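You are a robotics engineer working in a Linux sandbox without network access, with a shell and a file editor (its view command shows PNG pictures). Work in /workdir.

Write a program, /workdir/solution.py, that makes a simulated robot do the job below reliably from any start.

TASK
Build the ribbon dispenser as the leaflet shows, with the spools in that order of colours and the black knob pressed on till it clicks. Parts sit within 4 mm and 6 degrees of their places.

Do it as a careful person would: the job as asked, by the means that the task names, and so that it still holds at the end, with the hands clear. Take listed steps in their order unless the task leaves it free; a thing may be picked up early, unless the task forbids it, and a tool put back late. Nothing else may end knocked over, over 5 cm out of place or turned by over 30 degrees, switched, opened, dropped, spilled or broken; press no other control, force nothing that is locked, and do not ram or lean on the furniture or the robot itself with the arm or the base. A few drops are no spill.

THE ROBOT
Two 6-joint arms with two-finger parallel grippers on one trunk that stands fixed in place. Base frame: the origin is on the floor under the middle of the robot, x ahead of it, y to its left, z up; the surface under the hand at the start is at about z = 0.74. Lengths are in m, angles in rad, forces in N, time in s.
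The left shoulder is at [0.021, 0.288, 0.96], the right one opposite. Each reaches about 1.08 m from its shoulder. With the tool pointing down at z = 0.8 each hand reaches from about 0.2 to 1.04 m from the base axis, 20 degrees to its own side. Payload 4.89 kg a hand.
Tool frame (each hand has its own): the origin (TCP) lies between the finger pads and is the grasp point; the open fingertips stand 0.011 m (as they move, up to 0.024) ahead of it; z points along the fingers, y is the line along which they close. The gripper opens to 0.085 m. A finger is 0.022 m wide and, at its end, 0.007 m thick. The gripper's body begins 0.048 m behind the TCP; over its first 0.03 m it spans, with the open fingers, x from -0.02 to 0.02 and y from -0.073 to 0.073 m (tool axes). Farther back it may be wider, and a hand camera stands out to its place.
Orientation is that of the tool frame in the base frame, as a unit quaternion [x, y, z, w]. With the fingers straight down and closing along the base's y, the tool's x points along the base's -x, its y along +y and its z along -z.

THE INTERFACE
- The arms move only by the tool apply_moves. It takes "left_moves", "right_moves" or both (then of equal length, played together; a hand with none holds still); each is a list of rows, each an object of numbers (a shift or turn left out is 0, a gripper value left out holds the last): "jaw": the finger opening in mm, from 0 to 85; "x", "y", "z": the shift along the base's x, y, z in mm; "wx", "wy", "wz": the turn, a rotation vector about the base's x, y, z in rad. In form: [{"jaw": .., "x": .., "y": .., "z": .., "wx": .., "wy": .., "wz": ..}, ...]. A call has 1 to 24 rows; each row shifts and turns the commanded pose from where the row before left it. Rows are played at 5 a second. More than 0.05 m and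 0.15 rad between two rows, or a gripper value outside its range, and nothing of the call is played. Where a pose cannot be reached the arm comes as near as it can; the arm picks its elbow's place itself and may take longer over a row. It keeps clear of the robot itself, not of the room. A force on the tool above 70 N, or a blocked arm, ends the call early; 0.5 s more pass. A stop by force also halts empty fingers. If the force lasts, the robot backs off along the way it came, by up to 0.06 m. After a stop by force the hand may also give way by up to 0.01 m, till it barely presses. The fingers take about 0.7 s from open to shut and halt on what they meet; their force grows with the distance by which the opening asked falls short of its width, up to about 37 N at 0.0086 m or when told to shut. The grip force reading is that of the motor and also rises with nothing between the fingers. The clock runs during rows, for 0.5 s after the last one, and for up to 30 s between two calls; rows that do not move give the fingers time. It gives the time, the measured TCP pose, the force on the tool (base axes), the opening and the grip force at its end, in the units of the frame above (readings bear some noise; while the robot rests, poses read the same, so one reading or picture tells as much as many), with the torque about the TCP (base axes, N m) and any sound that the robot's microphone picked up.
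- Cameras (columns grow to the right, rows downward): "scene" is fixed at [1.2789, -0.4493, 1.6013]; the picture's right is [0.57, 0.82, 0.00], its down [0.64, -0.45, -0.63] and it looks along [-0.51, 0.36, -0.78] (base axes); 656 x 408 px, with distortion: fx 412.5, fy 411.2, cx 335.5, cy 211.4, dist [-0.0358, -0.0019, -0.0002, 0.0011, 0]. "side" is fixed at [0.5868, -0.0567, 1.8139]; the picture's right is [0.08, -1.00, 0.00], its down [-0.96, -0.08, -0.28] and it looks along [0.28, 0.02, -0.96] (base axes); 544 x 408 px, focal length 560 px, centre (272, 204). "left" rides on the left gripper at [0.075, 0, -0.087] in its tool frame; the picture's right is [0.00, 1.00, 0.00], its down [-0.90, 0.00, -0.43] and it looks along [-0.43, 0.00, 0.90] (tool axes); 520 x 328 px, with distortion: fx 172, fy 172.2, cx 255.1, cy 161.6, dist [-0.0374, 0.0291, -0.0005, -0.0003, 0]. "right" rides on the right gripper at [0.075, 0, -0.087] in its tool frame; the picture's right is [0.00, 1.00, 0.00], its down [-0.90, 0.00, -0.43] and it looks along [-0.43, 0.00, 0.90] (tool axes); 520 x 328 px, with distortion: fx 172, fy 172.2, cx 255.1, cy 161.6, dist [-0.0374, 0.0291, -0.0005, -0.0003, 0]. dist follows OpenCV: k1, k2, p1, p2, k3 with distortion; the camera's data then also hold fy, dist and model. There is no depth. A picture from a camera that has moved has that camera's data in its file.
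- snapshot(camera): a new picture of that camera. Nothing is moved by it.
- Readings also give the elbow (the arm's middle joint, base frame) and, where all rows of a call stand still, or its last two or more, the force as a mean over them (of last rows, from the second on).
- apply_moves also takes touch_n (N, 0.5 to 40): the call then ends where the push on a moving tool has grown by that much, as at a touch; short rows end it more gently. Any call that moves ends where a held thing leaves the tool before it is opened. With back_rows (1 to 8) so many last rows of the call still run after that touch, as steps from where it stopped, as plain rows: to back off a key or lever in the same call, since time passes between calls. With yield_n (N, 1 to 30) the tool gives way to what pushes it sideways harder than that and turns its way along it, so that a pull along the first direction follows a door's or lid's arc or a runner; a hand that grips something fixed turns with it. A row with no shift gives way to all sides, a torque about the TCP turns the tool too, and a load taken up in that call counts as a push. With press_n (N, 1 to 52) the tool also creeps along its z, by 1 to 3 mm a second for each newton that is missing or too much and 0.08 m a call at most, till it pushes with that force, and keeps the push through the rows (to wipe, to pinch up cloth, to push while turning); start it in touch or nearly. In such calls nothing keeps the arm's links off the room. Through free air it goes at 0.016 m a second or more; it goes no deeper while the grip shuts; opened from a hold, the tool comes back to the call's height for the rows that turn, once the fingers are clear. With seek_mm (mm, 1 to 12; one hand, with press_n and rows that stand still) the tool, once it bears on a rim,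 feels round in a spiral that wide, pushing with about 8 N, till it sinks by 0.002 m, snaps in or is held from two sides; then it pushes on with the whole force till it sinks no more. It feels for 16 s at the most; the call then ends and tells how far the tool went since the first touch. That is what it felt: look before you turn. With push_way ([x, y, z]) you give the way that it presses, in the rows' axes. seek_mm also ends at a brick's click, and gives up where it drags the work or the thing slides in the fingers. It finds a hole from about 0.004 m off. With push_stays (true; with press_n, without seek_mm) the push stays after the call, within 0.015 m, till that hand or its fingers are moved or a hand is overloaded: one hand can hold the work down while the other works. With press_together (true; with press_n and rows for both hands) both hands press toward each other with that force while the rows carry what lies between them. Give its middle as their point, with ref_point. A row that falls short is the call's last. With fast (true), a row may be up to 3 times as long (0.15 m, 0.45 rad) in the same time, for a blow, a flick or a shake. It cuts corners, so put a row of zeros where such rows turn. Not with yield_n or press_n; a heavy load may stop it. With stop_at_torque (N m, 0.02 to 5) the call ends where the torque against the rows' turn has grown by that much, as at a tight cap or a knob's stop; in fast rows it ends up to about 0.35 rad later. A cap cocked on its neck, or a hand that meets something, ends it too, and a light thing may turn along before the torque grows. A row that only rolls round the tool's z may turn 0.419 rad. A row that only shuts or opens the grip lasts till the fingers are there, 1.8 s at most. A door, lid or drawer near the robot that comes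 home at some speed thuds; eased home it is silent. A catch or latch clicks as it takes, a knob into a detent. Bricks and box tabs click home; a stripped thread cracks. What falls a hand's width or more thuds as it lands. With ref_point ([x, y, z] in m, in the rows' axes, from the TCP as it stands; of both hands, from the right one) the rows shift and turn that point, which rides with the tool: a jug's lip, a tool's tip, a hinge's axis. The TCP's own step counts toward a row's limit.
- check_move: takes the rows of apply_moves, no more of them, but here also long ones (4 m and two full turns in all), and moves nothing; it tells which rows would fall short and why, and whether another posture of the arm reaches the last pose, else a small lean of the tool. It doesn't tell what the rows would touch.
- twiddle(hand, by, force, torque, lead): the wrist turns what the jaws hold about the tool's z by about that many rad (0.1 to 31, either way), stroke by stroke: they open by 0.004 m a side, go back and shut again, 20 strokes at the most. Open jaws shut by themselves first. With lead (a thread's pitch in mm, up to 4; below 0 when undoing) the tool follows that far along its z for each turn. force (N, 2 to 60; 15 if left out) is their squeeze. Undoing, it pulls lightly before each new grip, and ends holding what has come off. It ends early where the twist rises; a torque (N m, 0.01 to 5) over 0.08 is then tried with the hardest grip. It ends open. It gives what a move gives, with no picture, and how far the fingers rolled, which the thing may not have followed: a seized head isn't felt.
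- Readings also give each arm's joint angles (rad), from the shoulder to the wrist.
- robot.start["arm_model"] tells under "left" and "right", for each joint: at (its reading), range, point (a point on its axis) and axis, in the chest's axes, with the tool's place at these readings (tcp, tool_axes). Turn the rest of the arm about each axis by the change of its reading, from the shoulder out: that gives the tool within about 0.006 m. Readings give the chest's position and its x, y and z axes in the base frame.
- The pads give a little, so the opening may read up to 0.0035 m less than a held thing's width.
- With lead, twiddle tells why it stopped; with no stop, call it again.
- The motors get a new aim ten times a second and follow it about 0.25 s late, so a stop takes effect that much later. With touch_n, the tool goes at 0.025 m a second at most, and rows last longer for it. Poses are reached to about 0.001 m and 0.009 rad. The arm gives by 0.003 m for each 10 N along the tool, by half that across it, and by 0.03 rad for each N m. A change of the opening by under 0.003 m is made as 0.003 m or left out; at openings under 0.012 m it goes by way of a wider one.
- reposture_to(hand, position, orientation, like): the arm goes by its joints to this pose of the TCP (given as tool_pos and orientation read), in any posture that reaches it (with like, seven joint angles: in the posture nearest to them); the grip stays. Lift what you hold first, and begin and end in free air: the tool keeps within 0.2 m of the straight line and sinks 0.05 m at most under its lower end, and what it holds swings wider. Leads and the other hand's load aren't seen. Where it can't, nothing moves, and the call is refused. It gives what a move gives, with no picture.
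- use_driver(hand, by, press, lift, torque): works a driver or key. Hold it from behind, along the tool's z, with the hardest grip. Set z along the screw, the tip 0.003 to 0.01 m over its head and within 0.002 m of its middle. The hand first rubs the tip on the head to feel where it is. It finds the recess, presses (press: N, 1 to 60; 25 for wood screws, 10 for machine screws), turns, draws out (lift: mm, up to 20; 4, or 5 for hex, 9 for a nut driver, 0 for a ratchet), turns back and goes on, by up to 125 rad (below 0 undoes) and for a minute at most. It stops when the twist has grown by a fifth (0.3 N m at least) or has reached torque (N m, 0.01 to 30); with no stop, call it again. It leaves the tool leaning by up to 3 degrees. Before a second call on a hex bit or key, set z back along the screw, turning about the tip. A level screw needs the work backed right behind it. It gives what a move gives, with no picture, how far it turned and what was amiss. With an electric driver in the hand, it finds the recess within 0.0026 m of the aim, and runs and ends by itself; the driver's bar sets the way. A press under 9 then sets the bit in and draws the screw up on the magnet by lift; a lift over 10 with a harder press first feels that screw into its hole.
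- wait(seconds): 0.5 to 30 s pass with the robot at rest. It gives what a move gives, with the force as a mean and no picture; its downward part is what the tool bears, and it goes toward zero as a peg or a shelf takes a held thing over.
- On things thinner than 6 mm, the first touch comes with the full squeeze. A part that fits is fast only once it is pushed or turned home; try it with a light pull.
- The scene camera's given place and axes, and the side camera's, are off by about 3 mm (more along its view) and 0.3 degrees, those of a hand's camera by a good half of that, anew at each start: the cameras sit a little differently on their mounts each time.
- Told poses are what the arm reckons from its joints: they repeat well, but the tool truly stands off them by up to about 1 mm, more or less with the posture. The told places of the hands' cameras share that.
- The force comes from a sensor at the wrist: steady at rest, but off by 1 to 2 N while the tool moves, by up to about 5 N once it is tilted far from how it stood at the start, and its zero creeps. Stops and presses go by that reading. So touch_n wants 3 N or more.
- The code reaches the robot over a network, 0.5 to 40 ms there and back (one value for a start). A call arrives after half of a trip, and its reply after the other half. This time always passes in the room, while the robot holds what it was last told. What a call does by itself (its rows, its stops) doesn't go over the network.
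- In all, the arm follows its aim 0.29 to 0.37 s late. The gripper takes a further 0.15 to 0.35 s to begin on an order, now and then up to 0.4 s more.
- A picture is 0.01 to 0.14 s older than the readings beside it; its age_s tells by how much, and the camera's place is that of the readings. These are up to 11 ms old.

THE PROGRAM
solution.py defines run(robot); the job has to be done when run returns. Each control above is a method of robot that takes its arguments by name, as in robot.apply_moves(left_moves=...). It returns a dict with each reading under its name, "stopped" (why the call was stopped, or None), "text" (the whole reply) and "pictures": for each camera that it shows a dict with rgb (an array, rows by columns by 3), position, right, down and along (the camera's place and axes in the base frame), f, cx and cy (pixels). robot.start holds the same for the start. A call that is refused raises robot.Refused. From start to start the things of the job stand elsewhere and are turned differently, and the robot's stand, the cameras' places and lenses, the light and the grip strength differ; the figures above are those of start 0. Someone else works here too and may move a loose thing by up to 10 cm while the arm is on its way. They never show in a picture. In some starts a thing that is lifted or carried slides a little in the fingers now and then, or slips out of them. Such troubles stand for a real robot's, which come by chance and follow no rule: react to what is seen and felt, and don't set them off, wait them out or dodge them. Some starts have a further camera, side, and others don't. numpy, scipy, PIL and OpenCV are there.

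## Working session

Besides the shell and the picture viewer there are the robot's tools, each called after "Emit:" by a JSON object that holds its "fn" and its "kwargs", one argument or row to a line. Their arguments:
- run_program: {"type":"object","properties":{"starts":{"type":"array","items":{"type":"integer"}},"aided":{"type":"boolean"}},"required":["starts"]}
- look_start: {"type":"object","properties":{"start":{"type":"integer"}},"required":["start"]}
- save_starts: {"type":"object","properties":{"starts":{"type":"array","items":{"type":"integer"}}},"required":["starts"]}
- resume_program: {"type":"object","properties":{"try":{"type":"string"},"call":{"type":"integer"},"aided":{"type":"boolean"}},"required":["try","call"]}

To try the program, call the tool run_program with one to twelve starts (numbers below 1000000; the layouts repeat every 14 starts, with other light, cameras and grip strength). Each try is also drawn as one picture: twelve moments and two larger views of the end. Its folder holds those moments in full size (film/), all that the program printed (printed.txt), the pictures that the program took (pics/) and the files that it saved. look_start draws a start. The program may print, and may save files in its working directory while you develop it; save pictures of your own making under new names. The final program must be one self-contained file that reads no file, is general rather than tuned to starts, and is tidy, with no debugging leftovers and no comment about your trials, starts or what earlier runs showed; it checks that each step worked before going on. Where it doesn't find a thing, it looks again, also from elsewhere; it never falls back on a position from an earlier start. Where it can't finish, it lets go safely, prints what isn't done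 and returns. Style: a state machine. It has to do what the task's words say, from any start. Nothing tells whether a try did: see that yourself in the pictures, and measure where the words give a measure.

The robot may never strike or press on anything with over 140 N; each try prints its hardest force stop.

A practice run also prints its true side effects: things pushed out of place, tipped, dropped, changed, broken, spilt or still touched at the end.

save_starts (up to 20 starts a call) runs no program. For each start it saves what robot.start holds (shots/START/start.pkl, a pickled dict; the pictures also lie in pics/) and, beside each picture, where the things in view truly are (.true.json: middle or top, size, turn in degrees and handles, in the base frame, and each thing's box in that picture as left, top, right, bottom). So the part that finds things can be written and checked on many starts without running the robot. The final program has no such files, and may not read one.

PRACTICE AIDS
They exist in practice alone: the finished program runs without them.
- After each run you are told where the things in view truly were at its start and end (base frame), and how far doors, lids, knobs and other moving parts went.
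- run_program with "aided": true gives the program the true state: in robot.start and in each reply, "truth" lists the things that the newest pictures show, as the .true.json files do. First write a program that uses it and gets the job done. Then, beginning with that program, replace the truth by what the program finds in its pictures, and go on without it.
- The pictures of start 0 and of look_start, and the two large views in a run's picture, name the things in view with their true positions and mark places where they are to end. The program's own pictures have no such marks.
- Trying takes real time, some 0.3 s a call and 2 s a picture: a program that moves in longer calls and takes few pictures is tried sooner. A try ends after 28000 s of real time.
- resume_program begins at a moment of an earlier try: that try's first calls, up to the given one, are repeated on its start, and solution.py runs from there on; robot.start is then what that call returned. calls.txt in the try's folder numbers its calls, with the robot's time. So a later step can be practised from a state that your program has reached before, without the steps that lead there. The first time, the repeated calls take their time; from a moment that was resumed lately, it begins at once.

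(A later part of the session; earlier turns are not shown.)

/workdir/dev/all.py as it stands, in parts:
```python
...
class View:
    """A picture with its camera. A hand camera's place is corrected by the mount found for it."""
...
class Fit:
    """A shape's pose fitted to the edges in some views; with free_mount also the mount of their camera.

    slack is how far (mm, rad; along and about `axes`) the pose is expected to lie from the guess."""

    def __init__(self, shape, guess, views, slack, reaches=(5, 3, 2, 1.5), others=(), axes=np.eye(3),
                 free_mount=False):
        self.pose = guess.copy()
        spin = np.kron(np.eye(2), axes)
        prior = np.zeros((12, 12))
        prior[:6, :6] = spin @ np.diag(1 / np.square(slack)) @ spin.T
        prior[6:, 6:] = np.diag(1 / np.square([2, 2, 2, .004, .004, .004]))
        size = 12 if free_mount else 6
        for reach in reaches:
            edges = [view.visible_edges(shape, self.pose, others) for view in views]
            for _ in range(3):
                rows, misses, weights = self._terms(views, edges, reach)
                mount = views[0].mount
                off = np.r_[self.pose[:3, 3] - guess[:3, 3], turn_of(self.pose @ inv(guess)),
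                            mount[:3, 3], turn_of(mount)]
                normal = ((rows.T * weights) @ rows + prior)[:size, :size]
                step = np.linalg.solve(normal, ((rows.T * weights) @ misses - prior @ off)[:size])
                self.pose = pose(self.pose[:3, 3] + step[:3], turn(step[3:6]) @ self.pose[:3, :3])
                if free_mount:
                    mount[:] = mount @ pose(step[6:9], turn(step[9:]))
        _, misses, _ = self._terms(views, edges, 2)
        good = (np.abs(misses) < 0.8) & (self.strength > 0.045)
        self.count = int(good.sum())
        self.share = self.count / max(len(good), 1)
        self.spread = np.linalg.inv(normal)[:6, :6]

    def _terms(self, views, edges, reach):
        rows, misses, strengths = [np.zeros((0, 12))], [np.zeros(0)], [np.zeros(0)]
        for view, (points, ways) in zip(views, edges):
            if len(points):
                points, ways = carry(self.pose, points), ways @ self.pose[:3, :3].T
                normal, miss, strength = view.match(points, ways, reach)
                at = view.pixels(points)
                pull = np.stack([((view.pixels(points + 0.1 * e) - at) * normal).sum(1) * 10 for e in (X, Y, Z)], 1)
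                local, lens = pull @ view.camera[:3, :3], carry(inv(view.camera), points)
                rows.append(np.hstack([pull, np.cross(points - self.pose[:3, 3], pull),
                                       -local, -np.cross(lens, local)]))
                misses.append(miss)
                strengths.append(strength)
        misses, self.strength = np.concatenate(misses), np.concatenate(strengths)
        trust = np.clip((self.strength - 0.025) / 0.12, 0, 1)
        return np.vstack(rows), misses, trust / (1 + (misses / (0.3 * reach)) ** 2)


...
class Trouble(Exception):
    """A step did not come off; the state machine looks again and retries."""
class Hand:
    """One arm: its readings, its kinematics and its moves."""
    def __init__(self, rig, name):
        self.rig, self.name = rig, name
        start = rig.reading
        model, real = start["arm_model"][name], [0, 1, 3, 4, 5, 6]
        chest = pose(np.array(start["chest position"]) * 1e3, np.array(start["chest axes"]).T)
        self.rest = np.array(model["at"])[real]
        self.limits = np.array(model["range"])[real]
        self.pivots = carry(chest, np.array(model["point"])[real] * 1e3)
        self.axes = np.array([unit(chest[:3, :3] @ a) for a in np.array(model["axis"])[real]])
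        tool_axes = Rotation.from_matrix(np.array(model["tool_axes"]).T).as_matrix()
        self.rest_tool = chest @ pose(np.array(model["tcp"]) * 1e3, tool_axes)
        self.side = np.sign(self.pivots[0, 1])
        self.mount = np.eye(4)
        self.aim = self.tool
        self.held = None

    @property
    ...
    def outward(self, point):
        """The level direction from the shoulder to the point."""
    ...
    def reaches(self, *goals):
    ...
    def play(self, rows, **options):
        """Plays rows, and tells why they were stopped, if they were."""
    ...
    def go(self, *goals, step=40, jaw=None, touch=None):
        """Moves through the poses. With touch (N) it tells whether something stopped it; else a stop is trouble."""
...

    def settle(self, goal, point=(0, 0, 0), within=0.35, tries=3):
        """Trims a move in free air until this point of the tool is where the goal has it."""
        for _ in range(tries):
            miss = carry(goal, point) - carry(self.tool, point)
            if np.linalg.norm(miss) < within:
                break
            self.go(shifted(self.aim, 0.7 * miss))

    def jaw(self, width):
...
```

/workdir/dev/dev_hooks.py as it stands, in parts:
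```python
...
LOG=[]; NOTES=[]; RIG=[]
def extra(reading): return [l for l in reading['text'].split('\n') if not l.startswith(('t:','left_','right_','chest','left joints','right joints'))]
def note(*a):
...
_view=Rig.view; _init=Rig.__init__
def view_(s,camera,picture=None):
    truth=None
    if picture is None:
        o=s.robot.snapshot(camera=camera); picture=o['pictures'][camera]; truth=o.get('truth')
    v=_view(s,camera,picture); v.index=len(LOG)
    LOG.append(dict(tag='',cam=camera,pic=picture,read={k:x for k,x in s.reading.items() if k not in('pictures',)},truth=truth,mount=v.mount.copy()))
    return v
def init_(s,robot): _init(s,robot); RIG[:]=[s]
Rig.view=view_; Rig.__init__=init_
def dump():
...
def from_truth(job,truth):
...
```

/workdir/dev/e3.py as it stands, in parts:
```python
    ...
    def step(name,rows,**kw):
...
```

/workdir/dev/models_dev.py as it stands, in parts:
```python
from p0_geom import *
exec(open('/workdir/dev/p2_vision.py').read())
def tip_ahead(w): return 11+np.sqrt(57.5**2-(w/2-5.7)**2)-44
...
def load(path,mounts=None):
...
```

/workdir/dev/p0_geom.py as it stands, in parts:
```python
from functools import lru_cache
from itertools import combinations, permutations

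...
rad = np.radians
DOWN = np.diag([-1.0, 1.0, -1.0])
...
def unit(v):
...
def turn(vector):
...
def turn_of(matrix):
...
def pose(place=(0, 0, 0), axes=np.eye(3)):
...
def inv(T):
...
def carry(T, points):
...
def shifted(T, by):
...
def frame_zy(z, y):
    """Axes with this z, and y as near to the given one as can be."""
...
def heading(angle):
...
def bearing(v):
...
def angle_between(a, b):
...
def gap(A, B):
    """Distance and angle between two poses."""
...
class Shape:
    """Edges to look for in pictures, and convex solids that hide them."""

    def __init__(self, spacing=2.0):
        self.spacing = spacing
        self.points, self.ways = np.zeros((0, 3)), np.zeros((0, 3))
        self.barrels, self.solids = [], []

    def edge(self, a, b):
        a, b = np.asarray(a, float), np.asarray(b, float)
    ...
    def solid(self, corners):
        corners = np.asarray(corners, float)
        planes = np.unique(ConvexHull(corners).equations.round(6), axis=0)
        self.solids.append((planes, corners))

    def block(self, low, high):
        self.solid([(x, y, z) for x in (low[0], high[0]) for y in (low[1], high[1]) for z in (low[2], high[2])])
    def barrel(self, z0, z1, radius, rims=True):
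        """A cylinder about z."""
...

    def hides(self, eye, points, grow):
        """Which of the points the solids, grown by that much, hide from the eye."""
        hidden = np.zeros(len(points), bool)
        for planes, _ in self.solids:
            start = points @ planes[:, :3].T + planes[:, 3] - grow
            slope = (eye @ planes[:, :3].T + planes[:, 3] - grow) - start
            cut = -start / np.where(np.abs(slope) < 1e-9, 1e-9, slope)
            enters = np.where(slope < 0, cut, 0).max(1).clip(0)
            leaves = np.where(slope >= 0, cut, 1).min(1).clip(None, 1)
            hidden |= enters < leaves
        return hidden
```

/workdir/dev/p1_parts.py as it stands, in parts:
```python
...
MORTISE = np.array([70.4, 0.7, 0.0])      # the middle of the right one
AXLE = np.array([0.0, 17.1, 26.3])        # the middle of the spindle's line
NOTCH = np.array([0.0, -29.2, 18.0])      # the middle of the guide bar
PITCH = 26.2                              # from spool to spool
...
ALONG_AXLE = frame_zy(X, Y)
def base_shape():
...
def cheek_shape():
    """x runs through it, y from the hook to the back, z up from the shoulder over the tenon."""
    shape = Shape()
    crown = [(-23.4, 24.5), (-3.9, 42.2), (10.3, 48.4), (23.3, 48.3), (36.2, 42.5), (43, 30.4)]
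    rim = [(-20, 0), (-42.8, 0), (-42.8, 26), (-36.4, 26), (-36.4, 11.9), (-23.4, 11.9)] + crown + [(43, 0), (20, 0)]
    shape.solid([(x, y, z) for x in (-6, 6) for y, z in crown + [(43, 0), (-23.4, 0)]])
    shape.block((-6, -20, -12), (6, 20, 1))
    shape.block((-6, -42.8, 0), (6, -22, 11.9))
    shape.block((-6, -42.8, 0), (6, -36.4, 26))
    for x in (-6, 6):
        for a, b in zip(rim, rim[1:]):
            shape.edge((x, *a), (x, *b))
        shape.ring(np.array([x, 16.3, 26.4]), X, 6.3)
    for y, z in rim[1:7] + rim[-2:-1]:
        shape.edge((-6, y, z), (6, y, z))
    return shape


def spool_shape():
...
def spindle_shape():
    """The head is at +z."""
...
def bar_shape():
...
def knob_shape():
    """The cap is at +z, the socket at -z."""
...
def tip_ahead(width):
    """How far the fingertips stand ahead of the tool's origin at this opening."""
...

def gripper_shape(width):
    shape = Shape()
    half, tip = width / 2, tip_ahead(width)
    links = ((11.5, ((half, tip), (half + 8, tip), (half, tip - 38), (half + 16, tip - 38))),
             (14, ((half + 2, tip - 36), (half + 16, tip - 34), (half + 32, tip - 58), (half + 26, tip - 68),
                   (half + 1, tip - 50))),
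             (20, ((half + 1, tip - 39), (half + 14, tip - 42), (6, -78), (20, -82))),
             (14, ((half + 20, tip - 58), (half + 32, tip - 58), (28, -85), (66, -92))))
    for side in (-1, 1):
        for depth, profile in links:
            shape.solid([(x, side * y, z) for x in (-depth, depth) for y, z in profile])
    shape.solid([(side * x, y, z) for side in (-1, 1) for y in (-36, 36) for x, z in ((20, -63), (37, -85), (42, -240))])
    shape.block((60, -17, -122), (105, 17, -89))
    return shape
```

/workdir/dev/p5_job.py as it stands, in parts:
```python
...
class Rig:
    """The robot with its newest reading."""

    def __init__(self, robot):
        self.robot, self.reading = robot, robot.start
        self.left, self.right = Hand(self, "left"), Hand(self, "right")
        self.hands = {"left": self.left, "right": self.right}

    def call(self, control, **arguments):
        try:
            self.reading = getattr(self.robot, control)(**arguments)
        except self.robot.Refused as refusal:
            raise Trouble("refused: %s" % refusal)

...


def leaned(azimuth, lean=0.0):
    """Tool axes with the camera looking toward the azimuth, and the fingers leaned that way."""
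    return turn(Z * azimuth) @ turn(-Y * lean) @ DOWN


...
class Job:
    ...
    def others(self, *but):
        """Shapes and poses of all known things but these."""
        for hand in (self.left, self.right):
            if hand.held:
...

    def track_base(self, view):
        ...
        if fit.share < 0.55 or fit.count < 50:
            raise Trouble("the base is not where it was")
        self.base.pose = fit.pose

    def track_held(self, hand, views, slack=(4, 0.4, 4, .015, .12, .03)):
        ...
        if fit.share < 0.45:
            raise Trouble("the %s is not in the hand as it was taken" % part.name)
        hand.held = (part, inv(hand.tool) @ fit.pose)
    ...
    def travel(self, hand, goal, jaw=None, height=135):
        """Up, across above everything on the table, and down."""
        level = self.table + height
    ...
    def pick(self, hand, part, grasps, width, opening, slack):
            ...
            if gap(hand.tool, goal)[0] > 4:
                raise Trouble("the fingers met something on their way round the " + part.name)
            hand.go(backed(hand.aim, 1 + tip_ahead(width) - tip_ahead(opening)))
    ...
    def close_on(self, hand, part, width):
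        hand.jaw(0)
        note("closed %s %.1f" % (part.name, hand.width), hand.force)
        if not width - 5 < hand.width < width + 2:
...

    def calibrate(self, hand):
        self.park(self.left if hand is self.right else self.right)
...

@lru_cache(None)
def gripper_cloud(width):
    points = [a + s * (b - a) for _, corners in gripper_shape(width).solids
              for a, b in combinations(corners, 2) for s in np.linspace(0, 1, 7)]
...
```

View /workdir/v/a.png

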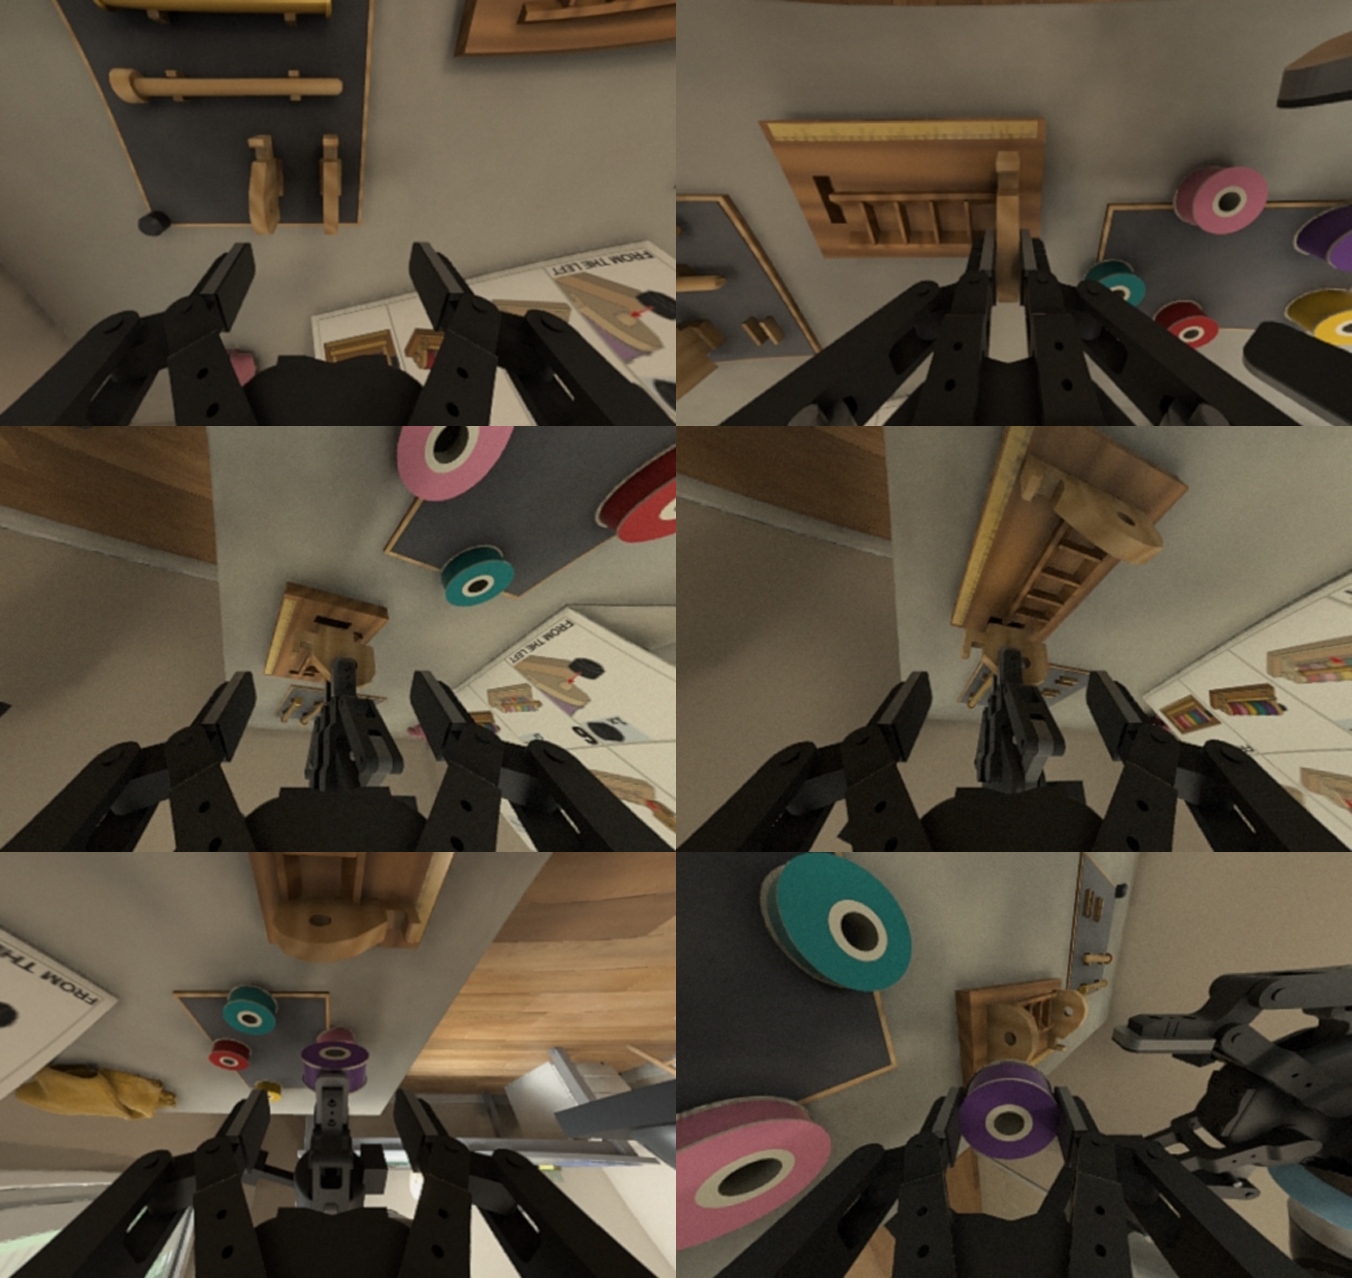

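```bash
cd /workdir/dev && mkdir -p old && cp p5_job.py old/p5_job_v1.py && git init -q . 2>/dev/null; python3 - <<'E'
s=open('p1_parts.py').read()
s=s.replace("shape.block((-6, -20, -12), (6, 20, 1))","shape.block((-6, -20, -14), (6, 20, 1))")
s=s.replace("""def gripper_shape(width):
    shape = Shape()""","""@lru_cache(None)
def gripper_shape(width, camera=True):
    shape = Shape()""")
s=s.replace("""    shape.block((60, -17, -122), (105, 17, -89))
    return shape""","""    if camera:
        shape.block((60, -17, -122), (105, 17, -87))
    return shape


@lru_cache(None)
def gripper_cloud(width):
    points = np.array([a + s * (b - a) for _, corners in gripper_shape(width).solids
                       for a, b in combinations(corners, 2) for s in np.linspace(0, 1, 9)])
    return points[np.unique((points / 3).round(), axis=0, return_index=True)[1]]""")
open('p1_parts.py','w').write(s)
s=open('p0_geom.py').read()
s=s.replace('''    def hides(self''','''    def distance(self, points):
        """About how far the nearest of the points lies outside the solids."""
        return min((points @ planes[:, :3].T + planes[:, 3]).max(1).min(initial=99) for planes, _ in self.solids)

    def lowest(self, T):
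        return min(carry(T, corners)[:, 2].min() for _, corners in self.solids)

    def hides(self''')
s=s.replace("from itertools import combinations, permutations","from itertools import combinations, product")
open('p0_geom.py','w').write(s)
E
cat > p2_grasps.py <<'E'
# ---------------------------------------------------------------- ways to hold the parts

def pinch(tips, way, closing, width):
    """The tool's pose with the fingertips, shut to this width, on either side of that point."""
    return pose(np.asarray(tips) - unit(way) * tip_ahead(width), frame_zy(way, closing))


def backed(T, by):
    return shifted(T, -by * T[:3, 2])


def lean_of(T):
    """Degrees between the fingers and straight down."""
    return np.degrees(np.arccos(np.clip(-T[2, 2], -1, 1)))


class Grasp:
    """Tool poses in a part's frame: one, or for a round part the same one all around its axis."""

    def __init__(self, cost, tool, width, turns=1):
        self.cost, self.width, self.opening = cost, width, width + 16
        self.tools = [pose(axes=turn(Z * 2 * np.pi * k / turns)) @ tool for k in range(turns)]


def round_grasps(width, ends, table):
    """Across a barrel. A row of the table: cost, degrees between fingers and axis, and where the
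    fingertips' leading corner is along the axis and beyond it."""
    for end, (cost, tilt, lead, beyond), side in product(ends, table, (1, -1)):
        cos, sin = np.cos(rad(tilt)), np.sin(rad(tilt))
        tips = end * lead * Z + beyond * X + 11 * (cos * X - end * sin * Z)
        if tilt or side > 0:
            yield Grasp(cost, pinch(tips, end * cos * Z + sin * X, side * Y, width), width, 24)


def base_grasps():
    return [Grasp(0, pinch((0, AXLE[1], 1.5 + 11 * abs(np.sin(lean))), turn(Y * lean) @ -Z, side * Y, 48), 48)
            for side in (1, -1) for lean in rad([0, 10, -10, 20, -20])]


def cheek_grasps():
    grasps = []
    for side, angle in product((1, -1), range(0, 360, 12)):
        way = turn(X * rad(angle)) @ -Z
        for cost, y, z in ((0, 6, 21), (8, -13, 13), (8, 31, 15)):
            grasps.append(Grasp(cost + 10 * (side > 0), pinch((0, y, z), way, side * X, 12), 12))
    for side, face, lean in product((1, -1), (1, -1), rad([0, 14, -14])):
        tips = (face * (4.2 - 11 * abs(np.sin(lean))), 12, 17.2)
        grasps.append(Grasp(0.5 * abs(np.degrees(lean)), pinch(tips, turn(Z * lean) @ X * face, side * Z, 62.4), 62.4))
    return grasps


def spool_grasps():
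    ends = [(cost, tilt, lead, beyond) for cost, lead in ((0, 8), (3, 3))
            for tilt, beyond in ((0, -11), (12, -7), (25, -5), (42, -2))]
    return list(round_grasps(52, (1, -1), ends + [(0, 90, 11, 9), (1, 90, 9.3, 9), (6, 65, 10, 3)]))


def spindle_grasps():
    head = [(0, 90, -78.4, 8), (4, 90, -78.4, 4.5), (6, 72, -78.4, 4)]
    return list(round_grasps(24, (-1,), head)) + list(round_grasps(12, (-1,), [(0, 90, 0, 4), (3, 90, 45, 4)]))


def bar_grasps():
    return list(round_grasps(12, (1, -1), [(0, 90, 11, 5.5), (4, 70, 11, 2), (8, 90, 48, 5.5)]))


def knob_grasps():
    ends = [(cost, tilt, lead, beyond) for cost, lead in ((0, 7.8), (6, 2.5))
            for tilt, beyond in ((0, -11), (12, -7), (25, -5), (42, -2))]
    return list(round_grasps(25, (1, -1), ends + [(0, 65, 7.5, 2), (0, 90, 7, 8), (4, 90, 7, 4)]))


class Part:
    """One piece of the kit."""

    def __init__(self, name, kind, shape, grasps, seat=None):
        self.name, self.kind, self.shape, self.grasps = name, kind, shape, grasps
        self.round = kind not in ("base", "cheek")
        self.seat = seat          # its place in the base's frame
        self.pose = None          # where it was last seen
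        self.fitted = False
E
mv p2_vision.py p3_vision.py; sed -i 's/p2_vision/p3_vision/' models_dev.py
cat > p6_job.py <<'E'
# ---------------------------------------------------------------- the job

class Rig:
    """The robot with its newest reading."""

    def __init__(self, robot):
        self.robot, self.reading = robot, robot.start
        self.left, self.right = Hand(self, "left"), Hand(self, "right")
        self.left.other, self.right.other = self.right, self.left
        self.hands = {"left": self.left, "right": self.right}

    def call(self, control, **arguments):
        try:
            self.reading = getattr(self.robot, control)(**arguments)
        except self.robot.Refused as refusal:
            raise Trouble("refused: %s" % refusal)

    def view(self, hand):
        picture = self.robot.snapshot(camera=hand.name)["pictures"][hand.name]
        return View(picture, hand.mount, [(gripper_shape(round(h.width), h is not hand), h.tool) for h in (hand, hand.other)])


def leaned(azimuth, lean=0.0):
    """Tool axes with the camera looking toward the azimuth, and the fingers leaned that way."""
    return turn(Z * azimuth) @ turn(-Y * lean) @ DOWN


def look_pose(target, distance, azimuth, lean, high=12):
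    """The tool's pose that shows the target this far off and so many degrees above the picture's middle."""
    axes, slant = leaned(rad(azimuth), rad(lean)), rad(25.5 - high)
    sight = axes @ [-np.sin(slant), 0, np.cos(slant)]
    return pose(target - distance * sight - axes @ [75, 0, -87], axes)


def hover(tool):
    return shifted(backed(tool, 40), 40 * Z)


def room(tool, width, obstacles):
    """The least distance from the gripper to the obstacles."""
    cloud = carry(tool, gripper_cloud(round(width)))
    least = 99
    for shape, T in obstacles:
        near = cloud[np.linalg.norm(cloud - T[:3, 3], axis=1) < shape.radius + 12]
        if len(near):
            least = min(least, shape.distance(carry(inv(T), near)))
    return least


def lowest(tool, width):
    return (gripper_cloud(round(width)) @ tool[2, :3]).min() + tool[2, 3]


class Job:
    def __init__(self, robot):
        self.rig = Rig(robot)
        self.left, self.right = self.rig.left, self.rig.right
        self.table = 740.0
        self.base = Part("base", "base", base_shape(), base_grasps())
        cheek, spool = (cheek_shape(), cheek_grasps()), (spool_shape(), spool_grasps())
        self.cheeks = [Part(name + " cheek", "cheek", *cheek, pose(MORTISE * [side, 1, 1]))
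                       for name, side in (("left", -1), ("right", 1))]
        self.spools = [Part(colour + " spool", "spool", *spool) for colour in ("purple", "teal", "yellow", "pink", "red")]
        for i, part in enumerate(self.spools):
            part.seat = pose(AXLE + (i - 2) * PITCH * X, ALONG_AXLE)
        self.spindle = Part("spindle", "spindle", spindle_shape(), spindle_grasps(), pose(AXLE, ALONG_AXLE))
        self.knob = Part("knob", "knob", knob_shape(), knob_grasps(), pose(AXLE - 87.5 * X, frame_zy(-X, Y)))
        self.bar = Part("guide bar", "bar", bar_shape(), bar_grasps(), pose(NOTCH, ALONG_AXLE))
        self.parts = self.cheeks + self.spools + [self.spindle, self.knob, self.bar]
        self.fixtures = []

    # ------------------------------------------------------------ where things are

    def others(self, *but):
        """Shapes and poses of all known things but these."""
        for hand in (self.left, self.right):
            if hand.held:
                hand.held.pose = hand.tool @ hand.grip
        for part in self.parts:
            if part.fitted:
                part.pose = self.base.pose @ part.seat
        return [(part.shape, part.pose) for part in [self.base] + self.parts
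                if part.pose is not None and part not in but]

    def assembly(self):
        return [(self.base.shape, self.base.pose)] + [(p.shape, self.base.pose @ p.seat) for p in self.parts if p.fitted]

    def fit_base(self, view, slack=(4, 4, 1, .003, .003, .03)):
        fit = Fit(self.base.shape, self.base.pose, [view], slack, others=self.others(self.base))
        note("base", fit, view, self.base.pose)
        if fit.share < 0.55 or fit.count < 50:
            raise Trouble("the base is not where it was")
        return fit.pose

    def track_held(self, hand, views):
        """Measures how the part sits between the pads; it may have slid or swung there."""
        part, best = hand.held, None
        for slide, swing in ((0, 0), (5, 0), (10, 0), (0, .2), (0, -.2), (6, .2), (6, -.2)):
            pivot = tip_ahead(hand.width) - 9
            guess = hand.tool @ pose((0, 0, pivot + slide), turn(Y * swing)) @ pose((0, 0, -pivot)) @ hand.grip
            fit = Fit(part.shape, guess, views, (4, 0.5, 4, .015, .1, .03), others=self.others(part),
                      axes=hand.tool[:3, :3], pivot=carry(hand.tool, (0, 0, pivot)))
            if not best or fit.share > best.share + 0.03:
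                best = fit
            if best.share > 0.8:
                break
        note("held " + part.name, best, views[-1], hand.tool @ hand.grip)
        if best.share < 0.45:
            raise Trouble("the %s is not in the hand as it was taken" % part.name)
        hand.grip = inv(hand.tool) @ best.pose

    def measure(self, hand, helped=True):
        """Measures the base and the held part in the same pictures, from one side or from two."""
        views = [self.rig.view(hand)]
        self.base.pose = self.fit_base(views[0])
        if helped:
            view = self.rig.view(hand.other)
            view.told = self.base.pose @ inv(self.fit_base(view, (2, 2, 1.5, .003, .003, .005))) @ view.told
            views.append(view)
        self.track_held(hand, views)

    # ------------------------------------------------------------ moving about

    def travel(self, hand, goal, jaw=None, height=135):
        """Up, across above everything on the table, and down."""
        level = self.table + height
        start, way = hand.aim, []
        if gap(start, goal)[0] > 25 or gap(start, goal)[1] > 0.3:
            way = [shifted(T, (level - T[2, 3]) * Z) for T in (start, goal) if T[2, 3] < level - 5]
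        hand.go(*way, goal, step=30 if hand.held else 45, jaw=jaw)

    def park(self, hand):
        goal = pose((640, 380 * hand.side, self.table + 200), DOWN)
        if gap(hand.aim, goal)[0] > 5:
            self.travel(hand, goal)

    def watch(self, hand, point, azimuth, lean=30, distance=240):
        """Brings the hand's camera to look at this point of the base's frame, from the robot's side."""
        azimuth = np.degrees(bearing(self.base.pose[:3, 1])) - hand.side * azimuth
        self.travel(hand, look_pose(carry(self.base.pose, point), distance, azimuth, lean, 3), jaw=85)

    # ------------------------------------------------------------ planning

    def seats(self, part, grip):
        """Tool poses that put the part, held like this, in its place."""
        seat = self.base.pose @ part.seat
        if not part.round:
            return [seat @ inv(grip)]
        return [pose(seat[:3, 3], frame_zy(seat[:3, 2], Z)) @ inv(pose(grip[:3, 3], frame_zy(flip * grip[:3, 2], -Z)))
                for flip in ((1, -1) if part.kind in ("spool", "bar") else (1,))]

    def way_in(self, part):
        """The shift from the part's seat to where it starts toward it."""
        along = self.base.pose[:3, 0]
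        return {"cheek": 30 * Z, "spool": 60 * Z, "bar": 36 * Z, "spindle": 180 * along, "knob": -26 * along}[part.kind]

    def seat_for(self, hand, part, grip, width, margin):
        """The tool's pose at the seat, if the hand can fit the part with this grip."""
        if {"spindle": self.right, "knob": self.left}.get(part.kind, hand) is hand:
            for tool in sorted(self.seats(part, grip), key=lambda T: T[1, 0] * -hand.side):
                if (lean_of(tool) < (70 if part.kind == "knob" else 38) and lowest(tool, width) > self.table + 12
                        and room(tool, width + 5, self.assembly()) > margin
                        and hand.reaches(tool, shifted(tool, self.way_in(part)), shifted(tool, 90 * Z))):
                    return tool

    def fitting_grasps(self, hand, part):
        return [grasp for grasp in part.grasps
                if self.seat_for(hand, part, inv(grasp.tools[0]), grasp.width, 1.2) is not None]

    def handover(self, giver, part, tool, width, grasps):
        """For a part held with this tool pose: the other hand's grasp and tool pose, and where the two meet."""
        taker, best = giver.other, None
        for grasp in grasps:
            for taking in grasp.tools:
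                if abs(taking[:3, 2] @ tool[:3, 2]) < 0.3:
                    closing = grasp.width, grasp.opening
                    clear = min(room(backed(taking, by), w, [(gripper_shape(round(width)), tool)])
                                for by, w in ((0, closing[0]), (0, closing[1]), (25, closing[1])))
                    clear = min(clear, *(room(backed(tool, by), width + 12, [(gripper_shape(round(grasp.width)), taking)])
                                         for by in (0, 20)))
                    cost = grasp.cost - min(clear, 8)
                    if clear > 3 and (not best or cost < best[0]):
                        meeting = self.meeting(giver, tool, taking)
                        best = best if meeting is None else (cost, grasp, taking, meeting)
        return best and best[1:]

    def meeting(self, giver, giving, taking):
        """The part's pose beside the base in which both hands reach it, each leaning toward the other."""
        middle = carry(self.base.pose, (-150 * giver.side, 10, 0)) * [1, 1, 0] + (self.table + 95) * Z
        local = frame_zy(giving[:3, 2] + taking[:3, 2], giving[:3, 2] - taking[:3, 2])
        for azimuth, lean in product((0, 20, -20), (10, 0, -10)):
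            toward = heading(rad(azimuth - 90 * giver.side))
            T = pose(middle, turn(np.cross(toward, Z) * rad(lean)) @ frame_zy(-Z, toward) @ local.T)
            if all(hand.reaches(T @ tool, backed(T @ tool, 60)) and lowest(T @ tool, 60) > self.table + 60
                   for hand, tool in ((giver, giving), (giver.other, taking))):
                return T

    def lay_down(self, hand, part, tool, width):
        """A pose on the bare table in which the hand can leave the part for a better grasp, and its cost."""
        spot = self.spare_spot(part)
        up = -tool[:3, 2]
        ups = {"cheek": [(0, X), (0, -X)], "spool": [(0, Z), (0, -Z)], "knob": [(0, Z), (25, up * [1, 1, 0])]}
        for cost, top in ups.get(part.kind, [(0, up * [1, 1, 0])]):
            if np.linalg.norm(top) > 0.1 and angle_between(top, up) < rad(52):
                for azimuth in rad([0, 30, -30, 60, -60, 90, -90, 180]):
                    ahead = heading(bearing(hand.outward(spot)) + azimuth)
                    T = pose(spot, frame_zy(Z, np.cross(Z, ahead)) @ frame_zy(top, tool[:3, 1]).T)
                    T = shifted(T, (self.table - part.shape.lowest(T)) * Z)
                    if (lowest(T @ tool, width) > self.table + 1 and room(T @ tool, width + 14, self.others(part)) > 6
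                            and hand.reaches(T @ tool, hover(T @ tool))):
                        return cost, T

    def spare_spot(self, part):
        return carry(self.base.pose, (0, 112, 0))

    def choose(self, part, hands, route):
        """The cheapest hand, grasp and tool pose (in the part's frame) to take the part with, where it lies.

        route(hand, grasp) is the cost of getting on from that grasp, or None."""
        if part.round:
            up = Z if abs(part.pose[2, 2]) < 0.997 else hands[0].outward(part.pose[:3, 3])
            part.pose = pose(part.pose[:3, 3], frame_zy(part.pose[:3, 2], up))
        options = []
        for hand in hands:
            far = np.linalg.norm((part.pose[:3, 3] - hand.pivots[0])[:2])
            for grasp in part.grasps * (far < 1150).item():
                for tool in grasp.tools:
                    T = part.pose @ tool
                    if lean_of(T) < 52:
                        roll = angle_between(-T[:3, 0] * [1, 1, 0], hand.outward(T[:3, 3]))
                        options.append((grasp.cost + 0.7 * lean_of(T) + 3 * roll + far / 40, hand, grasp, tool))
        obstacles, route, best = self.others(part) + self.fixtures, lru_cache(None)(route), None
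        for cost, hand, grasp, tool in sorted(options, key=lambda option: option[0]):
            if best and cost > best[0]:
                break
            T = part.pose @ tool
            floor = min(lowest(T, grasp.width), lowest(T, grasp.opening)) - self.table
            if floor < 0.8 or route(hand, grasp) is None:
                continue
            cost += route(hand, grasp) + 10 * (floor < 7)
            if (best and cost > best[0]) or not hand.reaches(T, hover(T)):
                continue
            clear = min(room(backed(T, by), grasp.opening, obstacles) for by in (0, 15, 32))
            cost += 8 * max(0, 5 - clear)
            if clear > 0.8 and (not best or cost < best[0]):
                best = cost, hand, grasp, tool
        if not best:
            raise Trouble("no way to take the " + part.name)
        return best[1:]

    # ------------------------------------------------------------ picking up and handing over

    def refit(self, part, views, reaches):
        level = 0.003 if part is self.base else 0.08
        fit = Fit(part.shape, part.pose, views, (6, 6, 3, level, level, .1), reaches, self.others(part))
        note(part.name, fit, views[-1], part.pose)
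        if fit.share < 0.4:
            raise Trouble("the %s is not where it was" % part.name)
        moved, part.pose = gap(fit.pose, part.pose), fit.pose
        return moved

    def pick(self, part, hands, route):
        """Looks from above and from close by, and closes a hand on the part."""
        for _ in range(3):
            hand, grasp, tool = self.choose(part, hands, route)
            self.park(hand.other)
            self.travel(hand, hover(part.pose @ tool), jaw=85)
            views = [self.rig.view(hand)]
            distance, angle = self.refit(part, views, (5, 3, 2, 1.5))
            if distance < 6 and angle < 0.1:
                break
        hand.go(backed(part.pose @ tool, 32), jaw=grasp.opening)
        self.refit(part, views + [self.rig.view(hand)], (3, 2, 1.5))
        self.close_on(hand, part, grasp, tool, 7)
        return hand, grasp

    def close_on(self, hand, part, grasp, tool, short=0):
        """Advances along the fingers and shuts them; they may stop that much short, on what the part lies on."""
        goal = part.pose @ tool
        hand.go(backed(goal, 30))
        hand.settle(backed(goal, 30), within=1.0)
        if hand.go(shifted(hand.aim, 30 * goal[:3, 2]), step=5, touch=6):
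            if gap(hand.tool, goal)[0] > short:
                raise Trouble("the fingers met something on their way round the " + part.name)
            hand.go(backed(hand.aim, 0.5 + tip_ahead(grasp.width) - tip_ahead(grasp.opening)))
        off = inv(goal) @ hand.tool
        hand.jaw(0)
        note("closed %s %.1f" % (part.name, hand.width), hand.force, off[:3, 3], "lean %.0f" % lean_of(goal))
        if not grasp.width - 4 < hand.width < grasp.width + 2:
            hand.jaw(grasp.opening)
            raise Trouble("the fingers did not close on the " + part.name)
        hand.held, hand.grip = part, inv(tool @ pose(off[:3, 3] * [1, 0, 1], turn(turn_of(off) * Y)))

    def release(self, hand, wider=12, back=45):
        part = hand.held
        part.pose, hand.held = hand.tool @ hand.grip, None
        hand.jaw(hand.width + wider)
        hand.go(backed(hand.aim, back), step=20)

    def acquire(self, part):
        """Gets the part into a hand that can fit it: directly, by way of the other hand, or of the table."""
        hands = (self.right, self.left)
        fitting = {hand: self.fitting_grasps(hand, part) for hand in hands}

        def route(hand, grasp):
            if grasp in fitting[hand]:
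                return 0
            if self.handover(hand, part, grasp.tools[0], grasp.width, fitting[hand.other]):
                return 40
            rest = self.lay_down(hand, part, grasp.tools[0], grasp.width)
            return rest and 70 + rest[0]
        for _ in range(3):
            hand, grasp = self.pick(part, hands, route)
            hand.go(shifted(hand.aim, 18 * Z), step=8)
            if grasp in fitting[hand]:
                return hand
            tool = min(grasp.tools, key=lambda T: gap(T, inv(hand.grip))[1])
            plan = self.handover(hand, part, tool, grasp.width, fitting[hand.other])
            if plan:
                return self.hand_over(hand, *plan)
            self.put_down(hand)
        raise Trouble("no grasp from which to fit the " + part.name)

    def hand_over(self, giver, grasp, tool, meeting):
        part, taker = giver.held, giver.other
        self.travel(giver, meeting @ inv(giver.grip))
        self.travel(taker, backed(meeting @ tool, 60), jaw=grasp.opening)
        self.track_held(giver, [self.rig.view(taker), self.rig.view(giver)])
        part.pose = giver.tool @ giver.grip
        self.close_on(taker, part, grasp, tool)
        self.release(giver)
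        return taker

    def put_down(self, hand):
        part = hand.held
        rest = self.lay_down(hand, part, inv(hand.grip), hand.width)
        if not rest:
            raise Trouble("nowhere to lay the %s down" % part.name)
        goal = rest[1] @ inv(hand.grip)
        self.travel(hand, shifted(goal, 14 * Z))
        hand.go(shifted(goal, -5 * Z), step=2, touch=4)
        hand.go(shifted(hand.aim, -1.2 * Z))
        self.release(hand)

    # ------------------------------------------------------------ the steps

    def set_base(self, goal):
        hand, _ = self.pick(self.base, (self.right, self.left),
                            lambda hand, grasp: 0 if hand.reaches(goal @ grasp.tools[0]) else None)
        goal = goal @ inv(hand.grip)
        hand.go(shifted(goal, (hand.aim[2, 3] - goal[2, 3]) * Z), step=12)
        self.release(hand)

    def calibrate(self, hand):
        self.park(hand.other)
        views = []
        for azimuth, lean in ((-45, 0), (0, 28), (50, 0), (90, 25), (130, 0)):
            self.travel(hand, look_pose(self.base.pose[:3, 3], 185, -hand.side * azimuth, lean), jaw=85, height=90)
            views.append(self.rig.view(hand))
        fit = Fit(self.base.shape, self.base.pose, views, [6, 6, 3, .002, .002, .05], reaches=(6, 4, 3, 2, 1.5, 1.5),
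                  free_mount=True, others=self.others(self.base))
        note("calibrate", fit, views[0], self.base.pose, hand.mount[:3, 3], turn_of(hand.mount) * 1e3)
        self.base.pose = fit.pose

    def seat(self, hand):
        tool = self.seat_for(hand, hand.held, hand.grip, hand.width, -0.5)
        if tool is None:
            raise Trouble("the %s sits badly in the hand" % hand.held.name)
        return tool

    def lower_in(self, hand, rim, bias=np.zeros(3)):
        """Lowers the held part into its seat, whose rim it meets that far above it."""
        part = hand.held
        self.travel(hand, shifted(self.seat(hand), self.way_in(part) + bias), height=150)
        self.watch(hand.other, part.seat[:3, 3] + 20 * Z, 70 if part.kind == "cheek" else 45)
        middle = hand.grip[:3, 3]
        for _ in range(3):
            self.measure(hand)
            hand.go(shifted(self.seat(hand), self.way_in(part) + bias))
            if not hand.go(shifted(self.seat(hand), (rim + 4) * Z + bias), step=5, touch=6):
                self.measure(hand)
                seat = self.seat(hand)
                hand.go(shifted(seat, (rim + 3) * Z))
                hand.settle(shifted(seat, (rim + 3) * Z), middle, [1, 1, 0])
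                note("over", carry(hand.tool, middle) - carry(seat, middle), turn_of(hand.tool @ inv(seat)) * 1e3)
                touched = hand.go(shifted(hand.aim, -(rim + 7) * Z), step=2, touch=8)
                note("down", touched, hand.tool[:3, 3] - seat[:3, 3], hand.force)
                for options in ({}, {"seek_mm": 3}):
                    if hand.tool[2, 3] - seat[2, 3] > 4 or not options:
                        hand.play([{}] * 3, press_n=8, push_way=[0, 0, -1], **options)
                        note("press", options, hand.tool[:3, 3] - seat[:3, 3], hand.force, extra(self.rig.reading))
                if hand.tool[2, 3] - seat[2, 3] < 3:
                    self.release(hand, 10)
                    part.fitted = True
                    return
            note("again", hand.tool[:3, 3] - self.seat(hand)[:3, 3])
            hand.go(shifted(hand.aim, (self.way_in(part)[2] + self.seat(hand)[2, 3] - hand.aim[2, 3]) * Z), step=10)
        raise Trouble("the %s does not go into its place" % part.name)

    def fit_cheek(self, part):
        self.lower_in(self.acquire(part), 14)

    def fit_spool(self, part):
        inward = -1.8 * np.trunc(part.seat[0, 3] / (1.9 * PITCH))
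        self.lower_in(self.acquire(part), 11, inward * self.base.pose[:3, 0])

    def fit_bar(self, part):
        self.lower_in(self.acquire(part), 16)

    def fit_spindle(self, part):
        hand = self.acquire(part)
        self.travel(hand, shifted(self.seat(hand), self.way_in(part)))
        self.watch(hand.other, AXLE + 80 * X, 30)
        for _ in range(2):
            self.measure(hand)
            start, tip = shifted(self.seat(hand), self.way_in(part) * 172 / 180), carry(hand.grip, -90 * Z)
            hand.go(start)
            hand.settle(start, tip, [1, 0, 1])
        seat, along = self.seat(hand), self.base.pose[:3, 0]
        note("start", carry(hand.tool, tip) - carry(start, tip), turn_of(hand.tool @ inv(start)) * 1e3)
        for _ in range(4):
            left = (hand.tool[:3, 3] - seat[:3, 3]) @ along
            touched = hand.go(shifted(hand.aim, -(left + 3) * along), step=5, touch=4)
            note("in", touched, hand.tool[:3, 3] - seat[:3, 3], hand.force)
            if (hand.tool[:3, 3] - seat[:3, 3]) @ along < 3:
                break
        self.measure(hand)
        note("after", carry(inv(self.base.pose), (hand.tool @ hand.grip)[:3, 3]))
        self.release(hand)
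        part.fitted = True

    def fit_knob(self, part):
        hand = self.acquire(part)
        backer = hand.other
        self.park(backer)
        self.travel(hand, shifted(self.seat(hand), self.way_in(part)))
        self.watch(backer, AXLE - 70 * X, 30)
        for _ in range(2):
            self.measure(hand)
            start, mouth = shifted(self.seat(hand), self.way_in(part) * 18 / 26), carry(hand.grip, -10 * Z)
            hand.go(start)
            hand.settle(start, mouth, [1, 0, 1])
        seat, along = self.seat(hand), self.base.pose[:3, 0]
        self.others()
        self.spindle.pose = pose(self.spindle.pose[:3, 3], frame_zy(along, Z))
        grasp = self.spindle.grasps[0]
        tool = min(grasp.tools, key=lambda T: lean_of(self.spindle.pose @ T))
        tool = shifted(tool, 2.5 * Z)
        self.travel(backer, backed(self.spindle.pose @ tool, 45), jaw=grasp.opening)
        self.close_on(backer, self.spindle, grasp, tool)
        for force in (6, 15, 25, 38):
            touched = hand.go(shifted(hand.aim, (24 + force * 0.5 + (hand.tool[:3, 3] - seat[:3, 3]) @ -along - 18) * along), step=2, touch=force)
            note("press", force, touched, hand.tool[:3, 3] - seat[:3, 3], hand.force, backer.force, extra(self.rig.reading))
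            if "click" in self.rig.reading["text"]:
                break
        self.release(hand)
        self.release(backer)
        part.fitted = True
E
python3 - <<'E'
s=open('/workdir/dev/p0_geom.py').read()
s=s.replace("        self.barrels, self.solids = [], []\n","        self.barrels, self.solids, self.radius = [], [], 0.0\n")
s=s.replace("        self.solids.append((planes, corners))\n","        self.solids.append((planes, corners))\n        self.radius = max(self.radius, np.linalg.norm(corners, axis=1).max())\n")
open('/workdir/dev/p0_geom.py','w').write(s)
s=open('/workdir/dev/p3_vision.py').read()
s=s.replace('''    slack is how far (mm, rad; along and about `axes`) the pose is expected to lie from the guess."""''','''    slack is how far (mm, rad; along `axes` and about them at `pivot`) the pose may lie from the guess."""''')
s=s.replace('''                 free_mount=False):
        self.pose = guess.copy()
''','''                 pivot=None, free_mount=False):
        self.pose = guess.copy()
        pivot = guess[:3, 3] if pivot is None else pivot
        hinge = carry(inv(guess), pivot)
''')
s=s.replace('''rows, misses, weights = self._terms(views, edges, reach)
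                mount = views[0].mount
                off = np.r_[self.pose[:3, 3] - guess[:3, 3], turn_of''','''about, mount = carry(self.pose, hinge), views[0].mount
                rows, misses, weights = self._terms(views, edges, reach, about)
                off = np.r_[about - pivot, turn_of''')
s=s.replace("self.pose = pose(self.pose[:3, 3] + step[:3], turn(step[3:6]) @ self.pose[:3, :3])","self.pose = pose(about + step[:3], turn(step[3:6])) @ shifted(self.pose, -about)")
s=s.replace("self._terms(views, edges, 2)","self._terms(views, edges, 2, pivot)").replace("def _terms(self, views, edges, reach):","def _terms(self, views, edges, reach, about):").replace("np.cross(points - self.pose[:3, 3], pull)","np.cross(points - about, pull)")
open('/workdir/dev/p3_vision.py','w').write(s)
s=open('/workdir/dev/p4_hand.py').read()
s=s.replace("        self.held = None\n","        self.held = self.grip = self.other = None\n")
s=s.replace('''    def settle(self, goal, point=(0, 0, 0), within=0.35, tries=3):
        """Trims a move in free air until this point of the tool is where the goal has it."""
        for _ in range(tries):
            miss = carry(goal, point) - carry(self.tool, point)
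            if np.linalg.norm(miss) < within:
                break
            self.go(shifted(self.aim, 0.7 * miss))''','''    def settle(self, goal, point=(0, 0, 0), axes=(1, 1, 1), within=0.3):
        """Trims a move in free air until, along these axes, this point of the tool is where the goal has it."""
        for _ in range(6):
            miss = (carry(goal, point) - carry(self.tool, point)) * axes
            note("   settle", miss)
            if np.linalg.norm(miss) < within:
                break
            self.go(shifted(self.aim, 0.6 * miss))''')
open('/workdir/dev/p4_hand.py','w').write(s)
s=open('/workdir/dev/dev_hooks.py').read()
a=s.index('def view_'); b=s.index('def init_')
s=s[:a]+'''class Tap:
    def __init__(s,robot): s.r=robot; s.start=robot.start; s.Refused=robot.Refused; s.last=None
    def __getattr__(s,k):
        f=getattr(s.r,k)
        def g(**a):
            s.last=f(**a)
            if k!='snapshot':
                e=extra(s.last)
                if e and not all('as much as was asked' in l for l in e): note('   !',[l[:150] for l in e])
            return s.last
        return g
def view_(s,hand):
    v=_view(s,hand); v.index=len(LOG); o=s.robot.last
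    LOG.append(dict(tag='',cam=hand.name,pic=o['pictures'][hand.name],read={k:x for k,x in s.reading.items() if k not in('pictures','truth','arm_model')},truth=o.get('truth'),mount=v.mount.copy()))
    return v
'''+s[b:]
s=s.replace("def init_(s,robot): _init(s,robot); RIG[:]=[s]","def init_(s,robot): _init(s,Tap(robot)); RIG[:]=[s]")
open('/workdir/dev/dev_hooks.py','w').write(s)
E
rm p5_job.py
cat > mk.sh <<'E'
#!/bin/bash
cd /workdir/dev; for f in p[0-9]_*.py; do cat $f; echo; echo; done > all.py
cat all.py dev_hooks.py "$@" > ../solution.py
E
cat > e6.py <<'E'
def run(robot):
    job=Job(robot); truth=robot.start['truth']; from_truth(job,truth)
    ys=[t['centre'][1]*1e3+k for t in truth for n,k in(('spool board',-125),('frame board',120)) if t['name']==n]
    try:
        job.set_base(pose((765,np.mean(ys),760),turn(Z*rad(-90))))
        job.calibrate(job.left); job.calibrate(job.right)
        for p in job.parts:
            try: getattr(job,'fit_'+p.kind)(p)
            except Trouble as e:
                note('TROUBLE',p.name,e); print(p.name,str(e)[:90])
                for h in(job.left,job.right):
                    if h.held: h.held=None
                    h.jaw(min(85,h.width+12)); job.park(h)
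                p.pose=None
                if p.kind in('cheek','spindle'): break
        job.park(job.right); job.park(job.left)
    except Trouble as e: note('TROUBLE',e); print(e)
    finally: dump()
E
./mk.sh e6.py; cat > sim_plan.py <<'E'
import pickle,sys,time,json,glob
src=open('/workdir/dev/all.py').read()+open('/workdir/dev/dev_hooks.py').read(); exec(src)
class Fake:
    class Refused(Exception): pass
def job_for(k):
    r=Fake(); r.start=pickle.load(open('/workdir/shots/%d/start.pkl'%k,'rb'))
    truth={}
    for f in glob.glob('/workdir/shots/%d/**/*.true.json'%k,recursive=True):
        d=json.load(open(f)); d=d if isinstance(d,list) else d['things']
        for t in d: truth[(t['name'],tuple(t['centre']))]=t
    job=Job(r); from_truth(job,truth.values()); return job,list(truth.values())
if __name__=='__main__':
  for k in map(int,sys.argv[1:]):
    job,truth=job_for(k)
    job.base.pose=pose((765,-30,760),turn(Z*rad(-90)))
    for part in job.parts:
        if part.pose is None: continue
        t=time.time(); hands=(job.right,job.left)
        fitting={h:job.fitting_grasps(h,part) for h in hands}
        def route(hand, grasp):
            if grasp in fitting[hand]: return 0
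            if job.handover(hand, part, grasp.tools[0], grasp.width, fitting[hand.other]): return 40
            rest = job.lay_down(hand, part, grasp.tools[0], grasp.width)
            return rest and 70 + rest[0]
        for rep in range(2):
          try:
            h,g,tool=job.choose(part,hands,route); T=part.pose@tool; r=route(h,g)
            print(k,part.name,[len(f) for f in fitting.values()],h.name,'route',r,'w',g.width,'cost',g.cost,'lean %.0f'%lean_of(T),'cam',T[:3,0].round(1),'floor %.1f'%(lowest(T,g.width)-740),'%.1fs'%(time.time()-t))
            if r<70: break
            part.pose=job.lay_down(h,part,tool,g.width)[1]
          except Trouble as e: print(k,part.name,e); break
        part.fitted=True
E
python3 sim_plan.py 0 3
```

```text
0 left cheek [26, 30] right route 0 w 12 cost 0 lean 0 cam [-1. -0.  0.] floor 39.0 0.6s
0 right cheek [28, 22] right route 0 w 12 cost 0 lean 0 cam [-1. -0.  0.] floor 39.0 0.5s
0 purple spool [8, 8] left route 40 w 52 cost 0 lean 0 cam [-1.   0.3  0. ] floor 9.0 28.7s
0 teal spool [12, 12] left route 40 w 52 cost 0 lean 0 cam [-0.9  0.4  0. ] floor 9.0 45.9s
0 yellow spool [12, 12] left route 40 w 52 cost 0 lean 0 cam [-1.  0.  0.] floor 9.0 45.3s
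0 pink spool [12, 12] left route 40 w 52 cost 0 lean 0 cam [-1.   0.3  0. ] floor 7.0 47.5s
0 red spool [8, 8] left route 40 w 52 cost 0 lean 0 cam [-1.   0.1  0. ] floor 9.0 28.4s
0 spindle [6, 0] right route 0 w 24 cost 0 lean 0 cam [-0. -1. -0.] floor 12.0 0.1s
0 knob [0, 12] right route 70 w 25 cost 0 lean 0 cam [-1.  0.  0.] floor 8.2 12.8s
0 knob [0, 12] left route 0 w 25 cost 6 lean 25 cam [-0.9  0.3 -0.4] floor 7.3 22.4s
0 guide bar [0, 0] right route 70 w 12 cost 0 lean 0 cam [-0. -1.  0.] floor 14.5 0.9s
0 guide bar [0, 0] right route 70 w 12 cost 0 lean 0 cam [-0.9 -0.4  0. ] floor 2.9 1.8s
3 left cheek [26, 30] right route 0 w 12 cost 0 lean 0 cam [-1.  -0.2  0. ] floor 39.0 0.8s
3 right cheek [28, 22] right route 0 w 12 cost 0 lean 0 cam [-1.  -0.2  0. ] floor 39.0 0.5s
3 purple spool [8, 8] left route 40 w 52 cost 0 lean 0 cam [-1.   0.3  0. ] floor 9.0 28.5s
3 teal spool [12, 12] right route 40 w 52 cost 0 lean 0 cam [-0.8 -0.5  0. ] floor 7.0 51.2s
3 yellow spool [12, 12] left route 40 w 52 cost 0 lean 0 cam [-1.   0.1  0. ] floor 9.0 43.2s
3 pink spool [12, 12] left route 40 w 52 cost 0 lean 0 cam [-0.8  0.6  0. ] floor 8.0 48.9s
3 red spool [8, 8] left route 40 w 52 cost 0 lean 0 cam [-0.9  0.4  0. ] floor 9.0 31.1s
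3 spindle [6, 0] right route 0 w 24 cost 0 lean 0 cam [-0.2  1.   0. ] floor 12.0 0.1s
3 knob [0, 12] right route 70 w 25 cost 6 lean 12 cam [-1.   0.  -0.2] floor 7.4 15.0s
3 knob [0, 12] left route 0 w 25 cost 6 lean 25 cam [-0.9  0.3 -0.4] floor 7.3 26.1s
3 guide bar [0, 0] right route 70 w 12 cost 0 lean 0 cam [-0.2  1.  -0. ] floor 14.5 1.2s
3 guide bar [0, 0] right route 70 w 12 cost 0 lean 0 cam [-0.9 -0.4 -0. ] floor 2.9 2.1s
```

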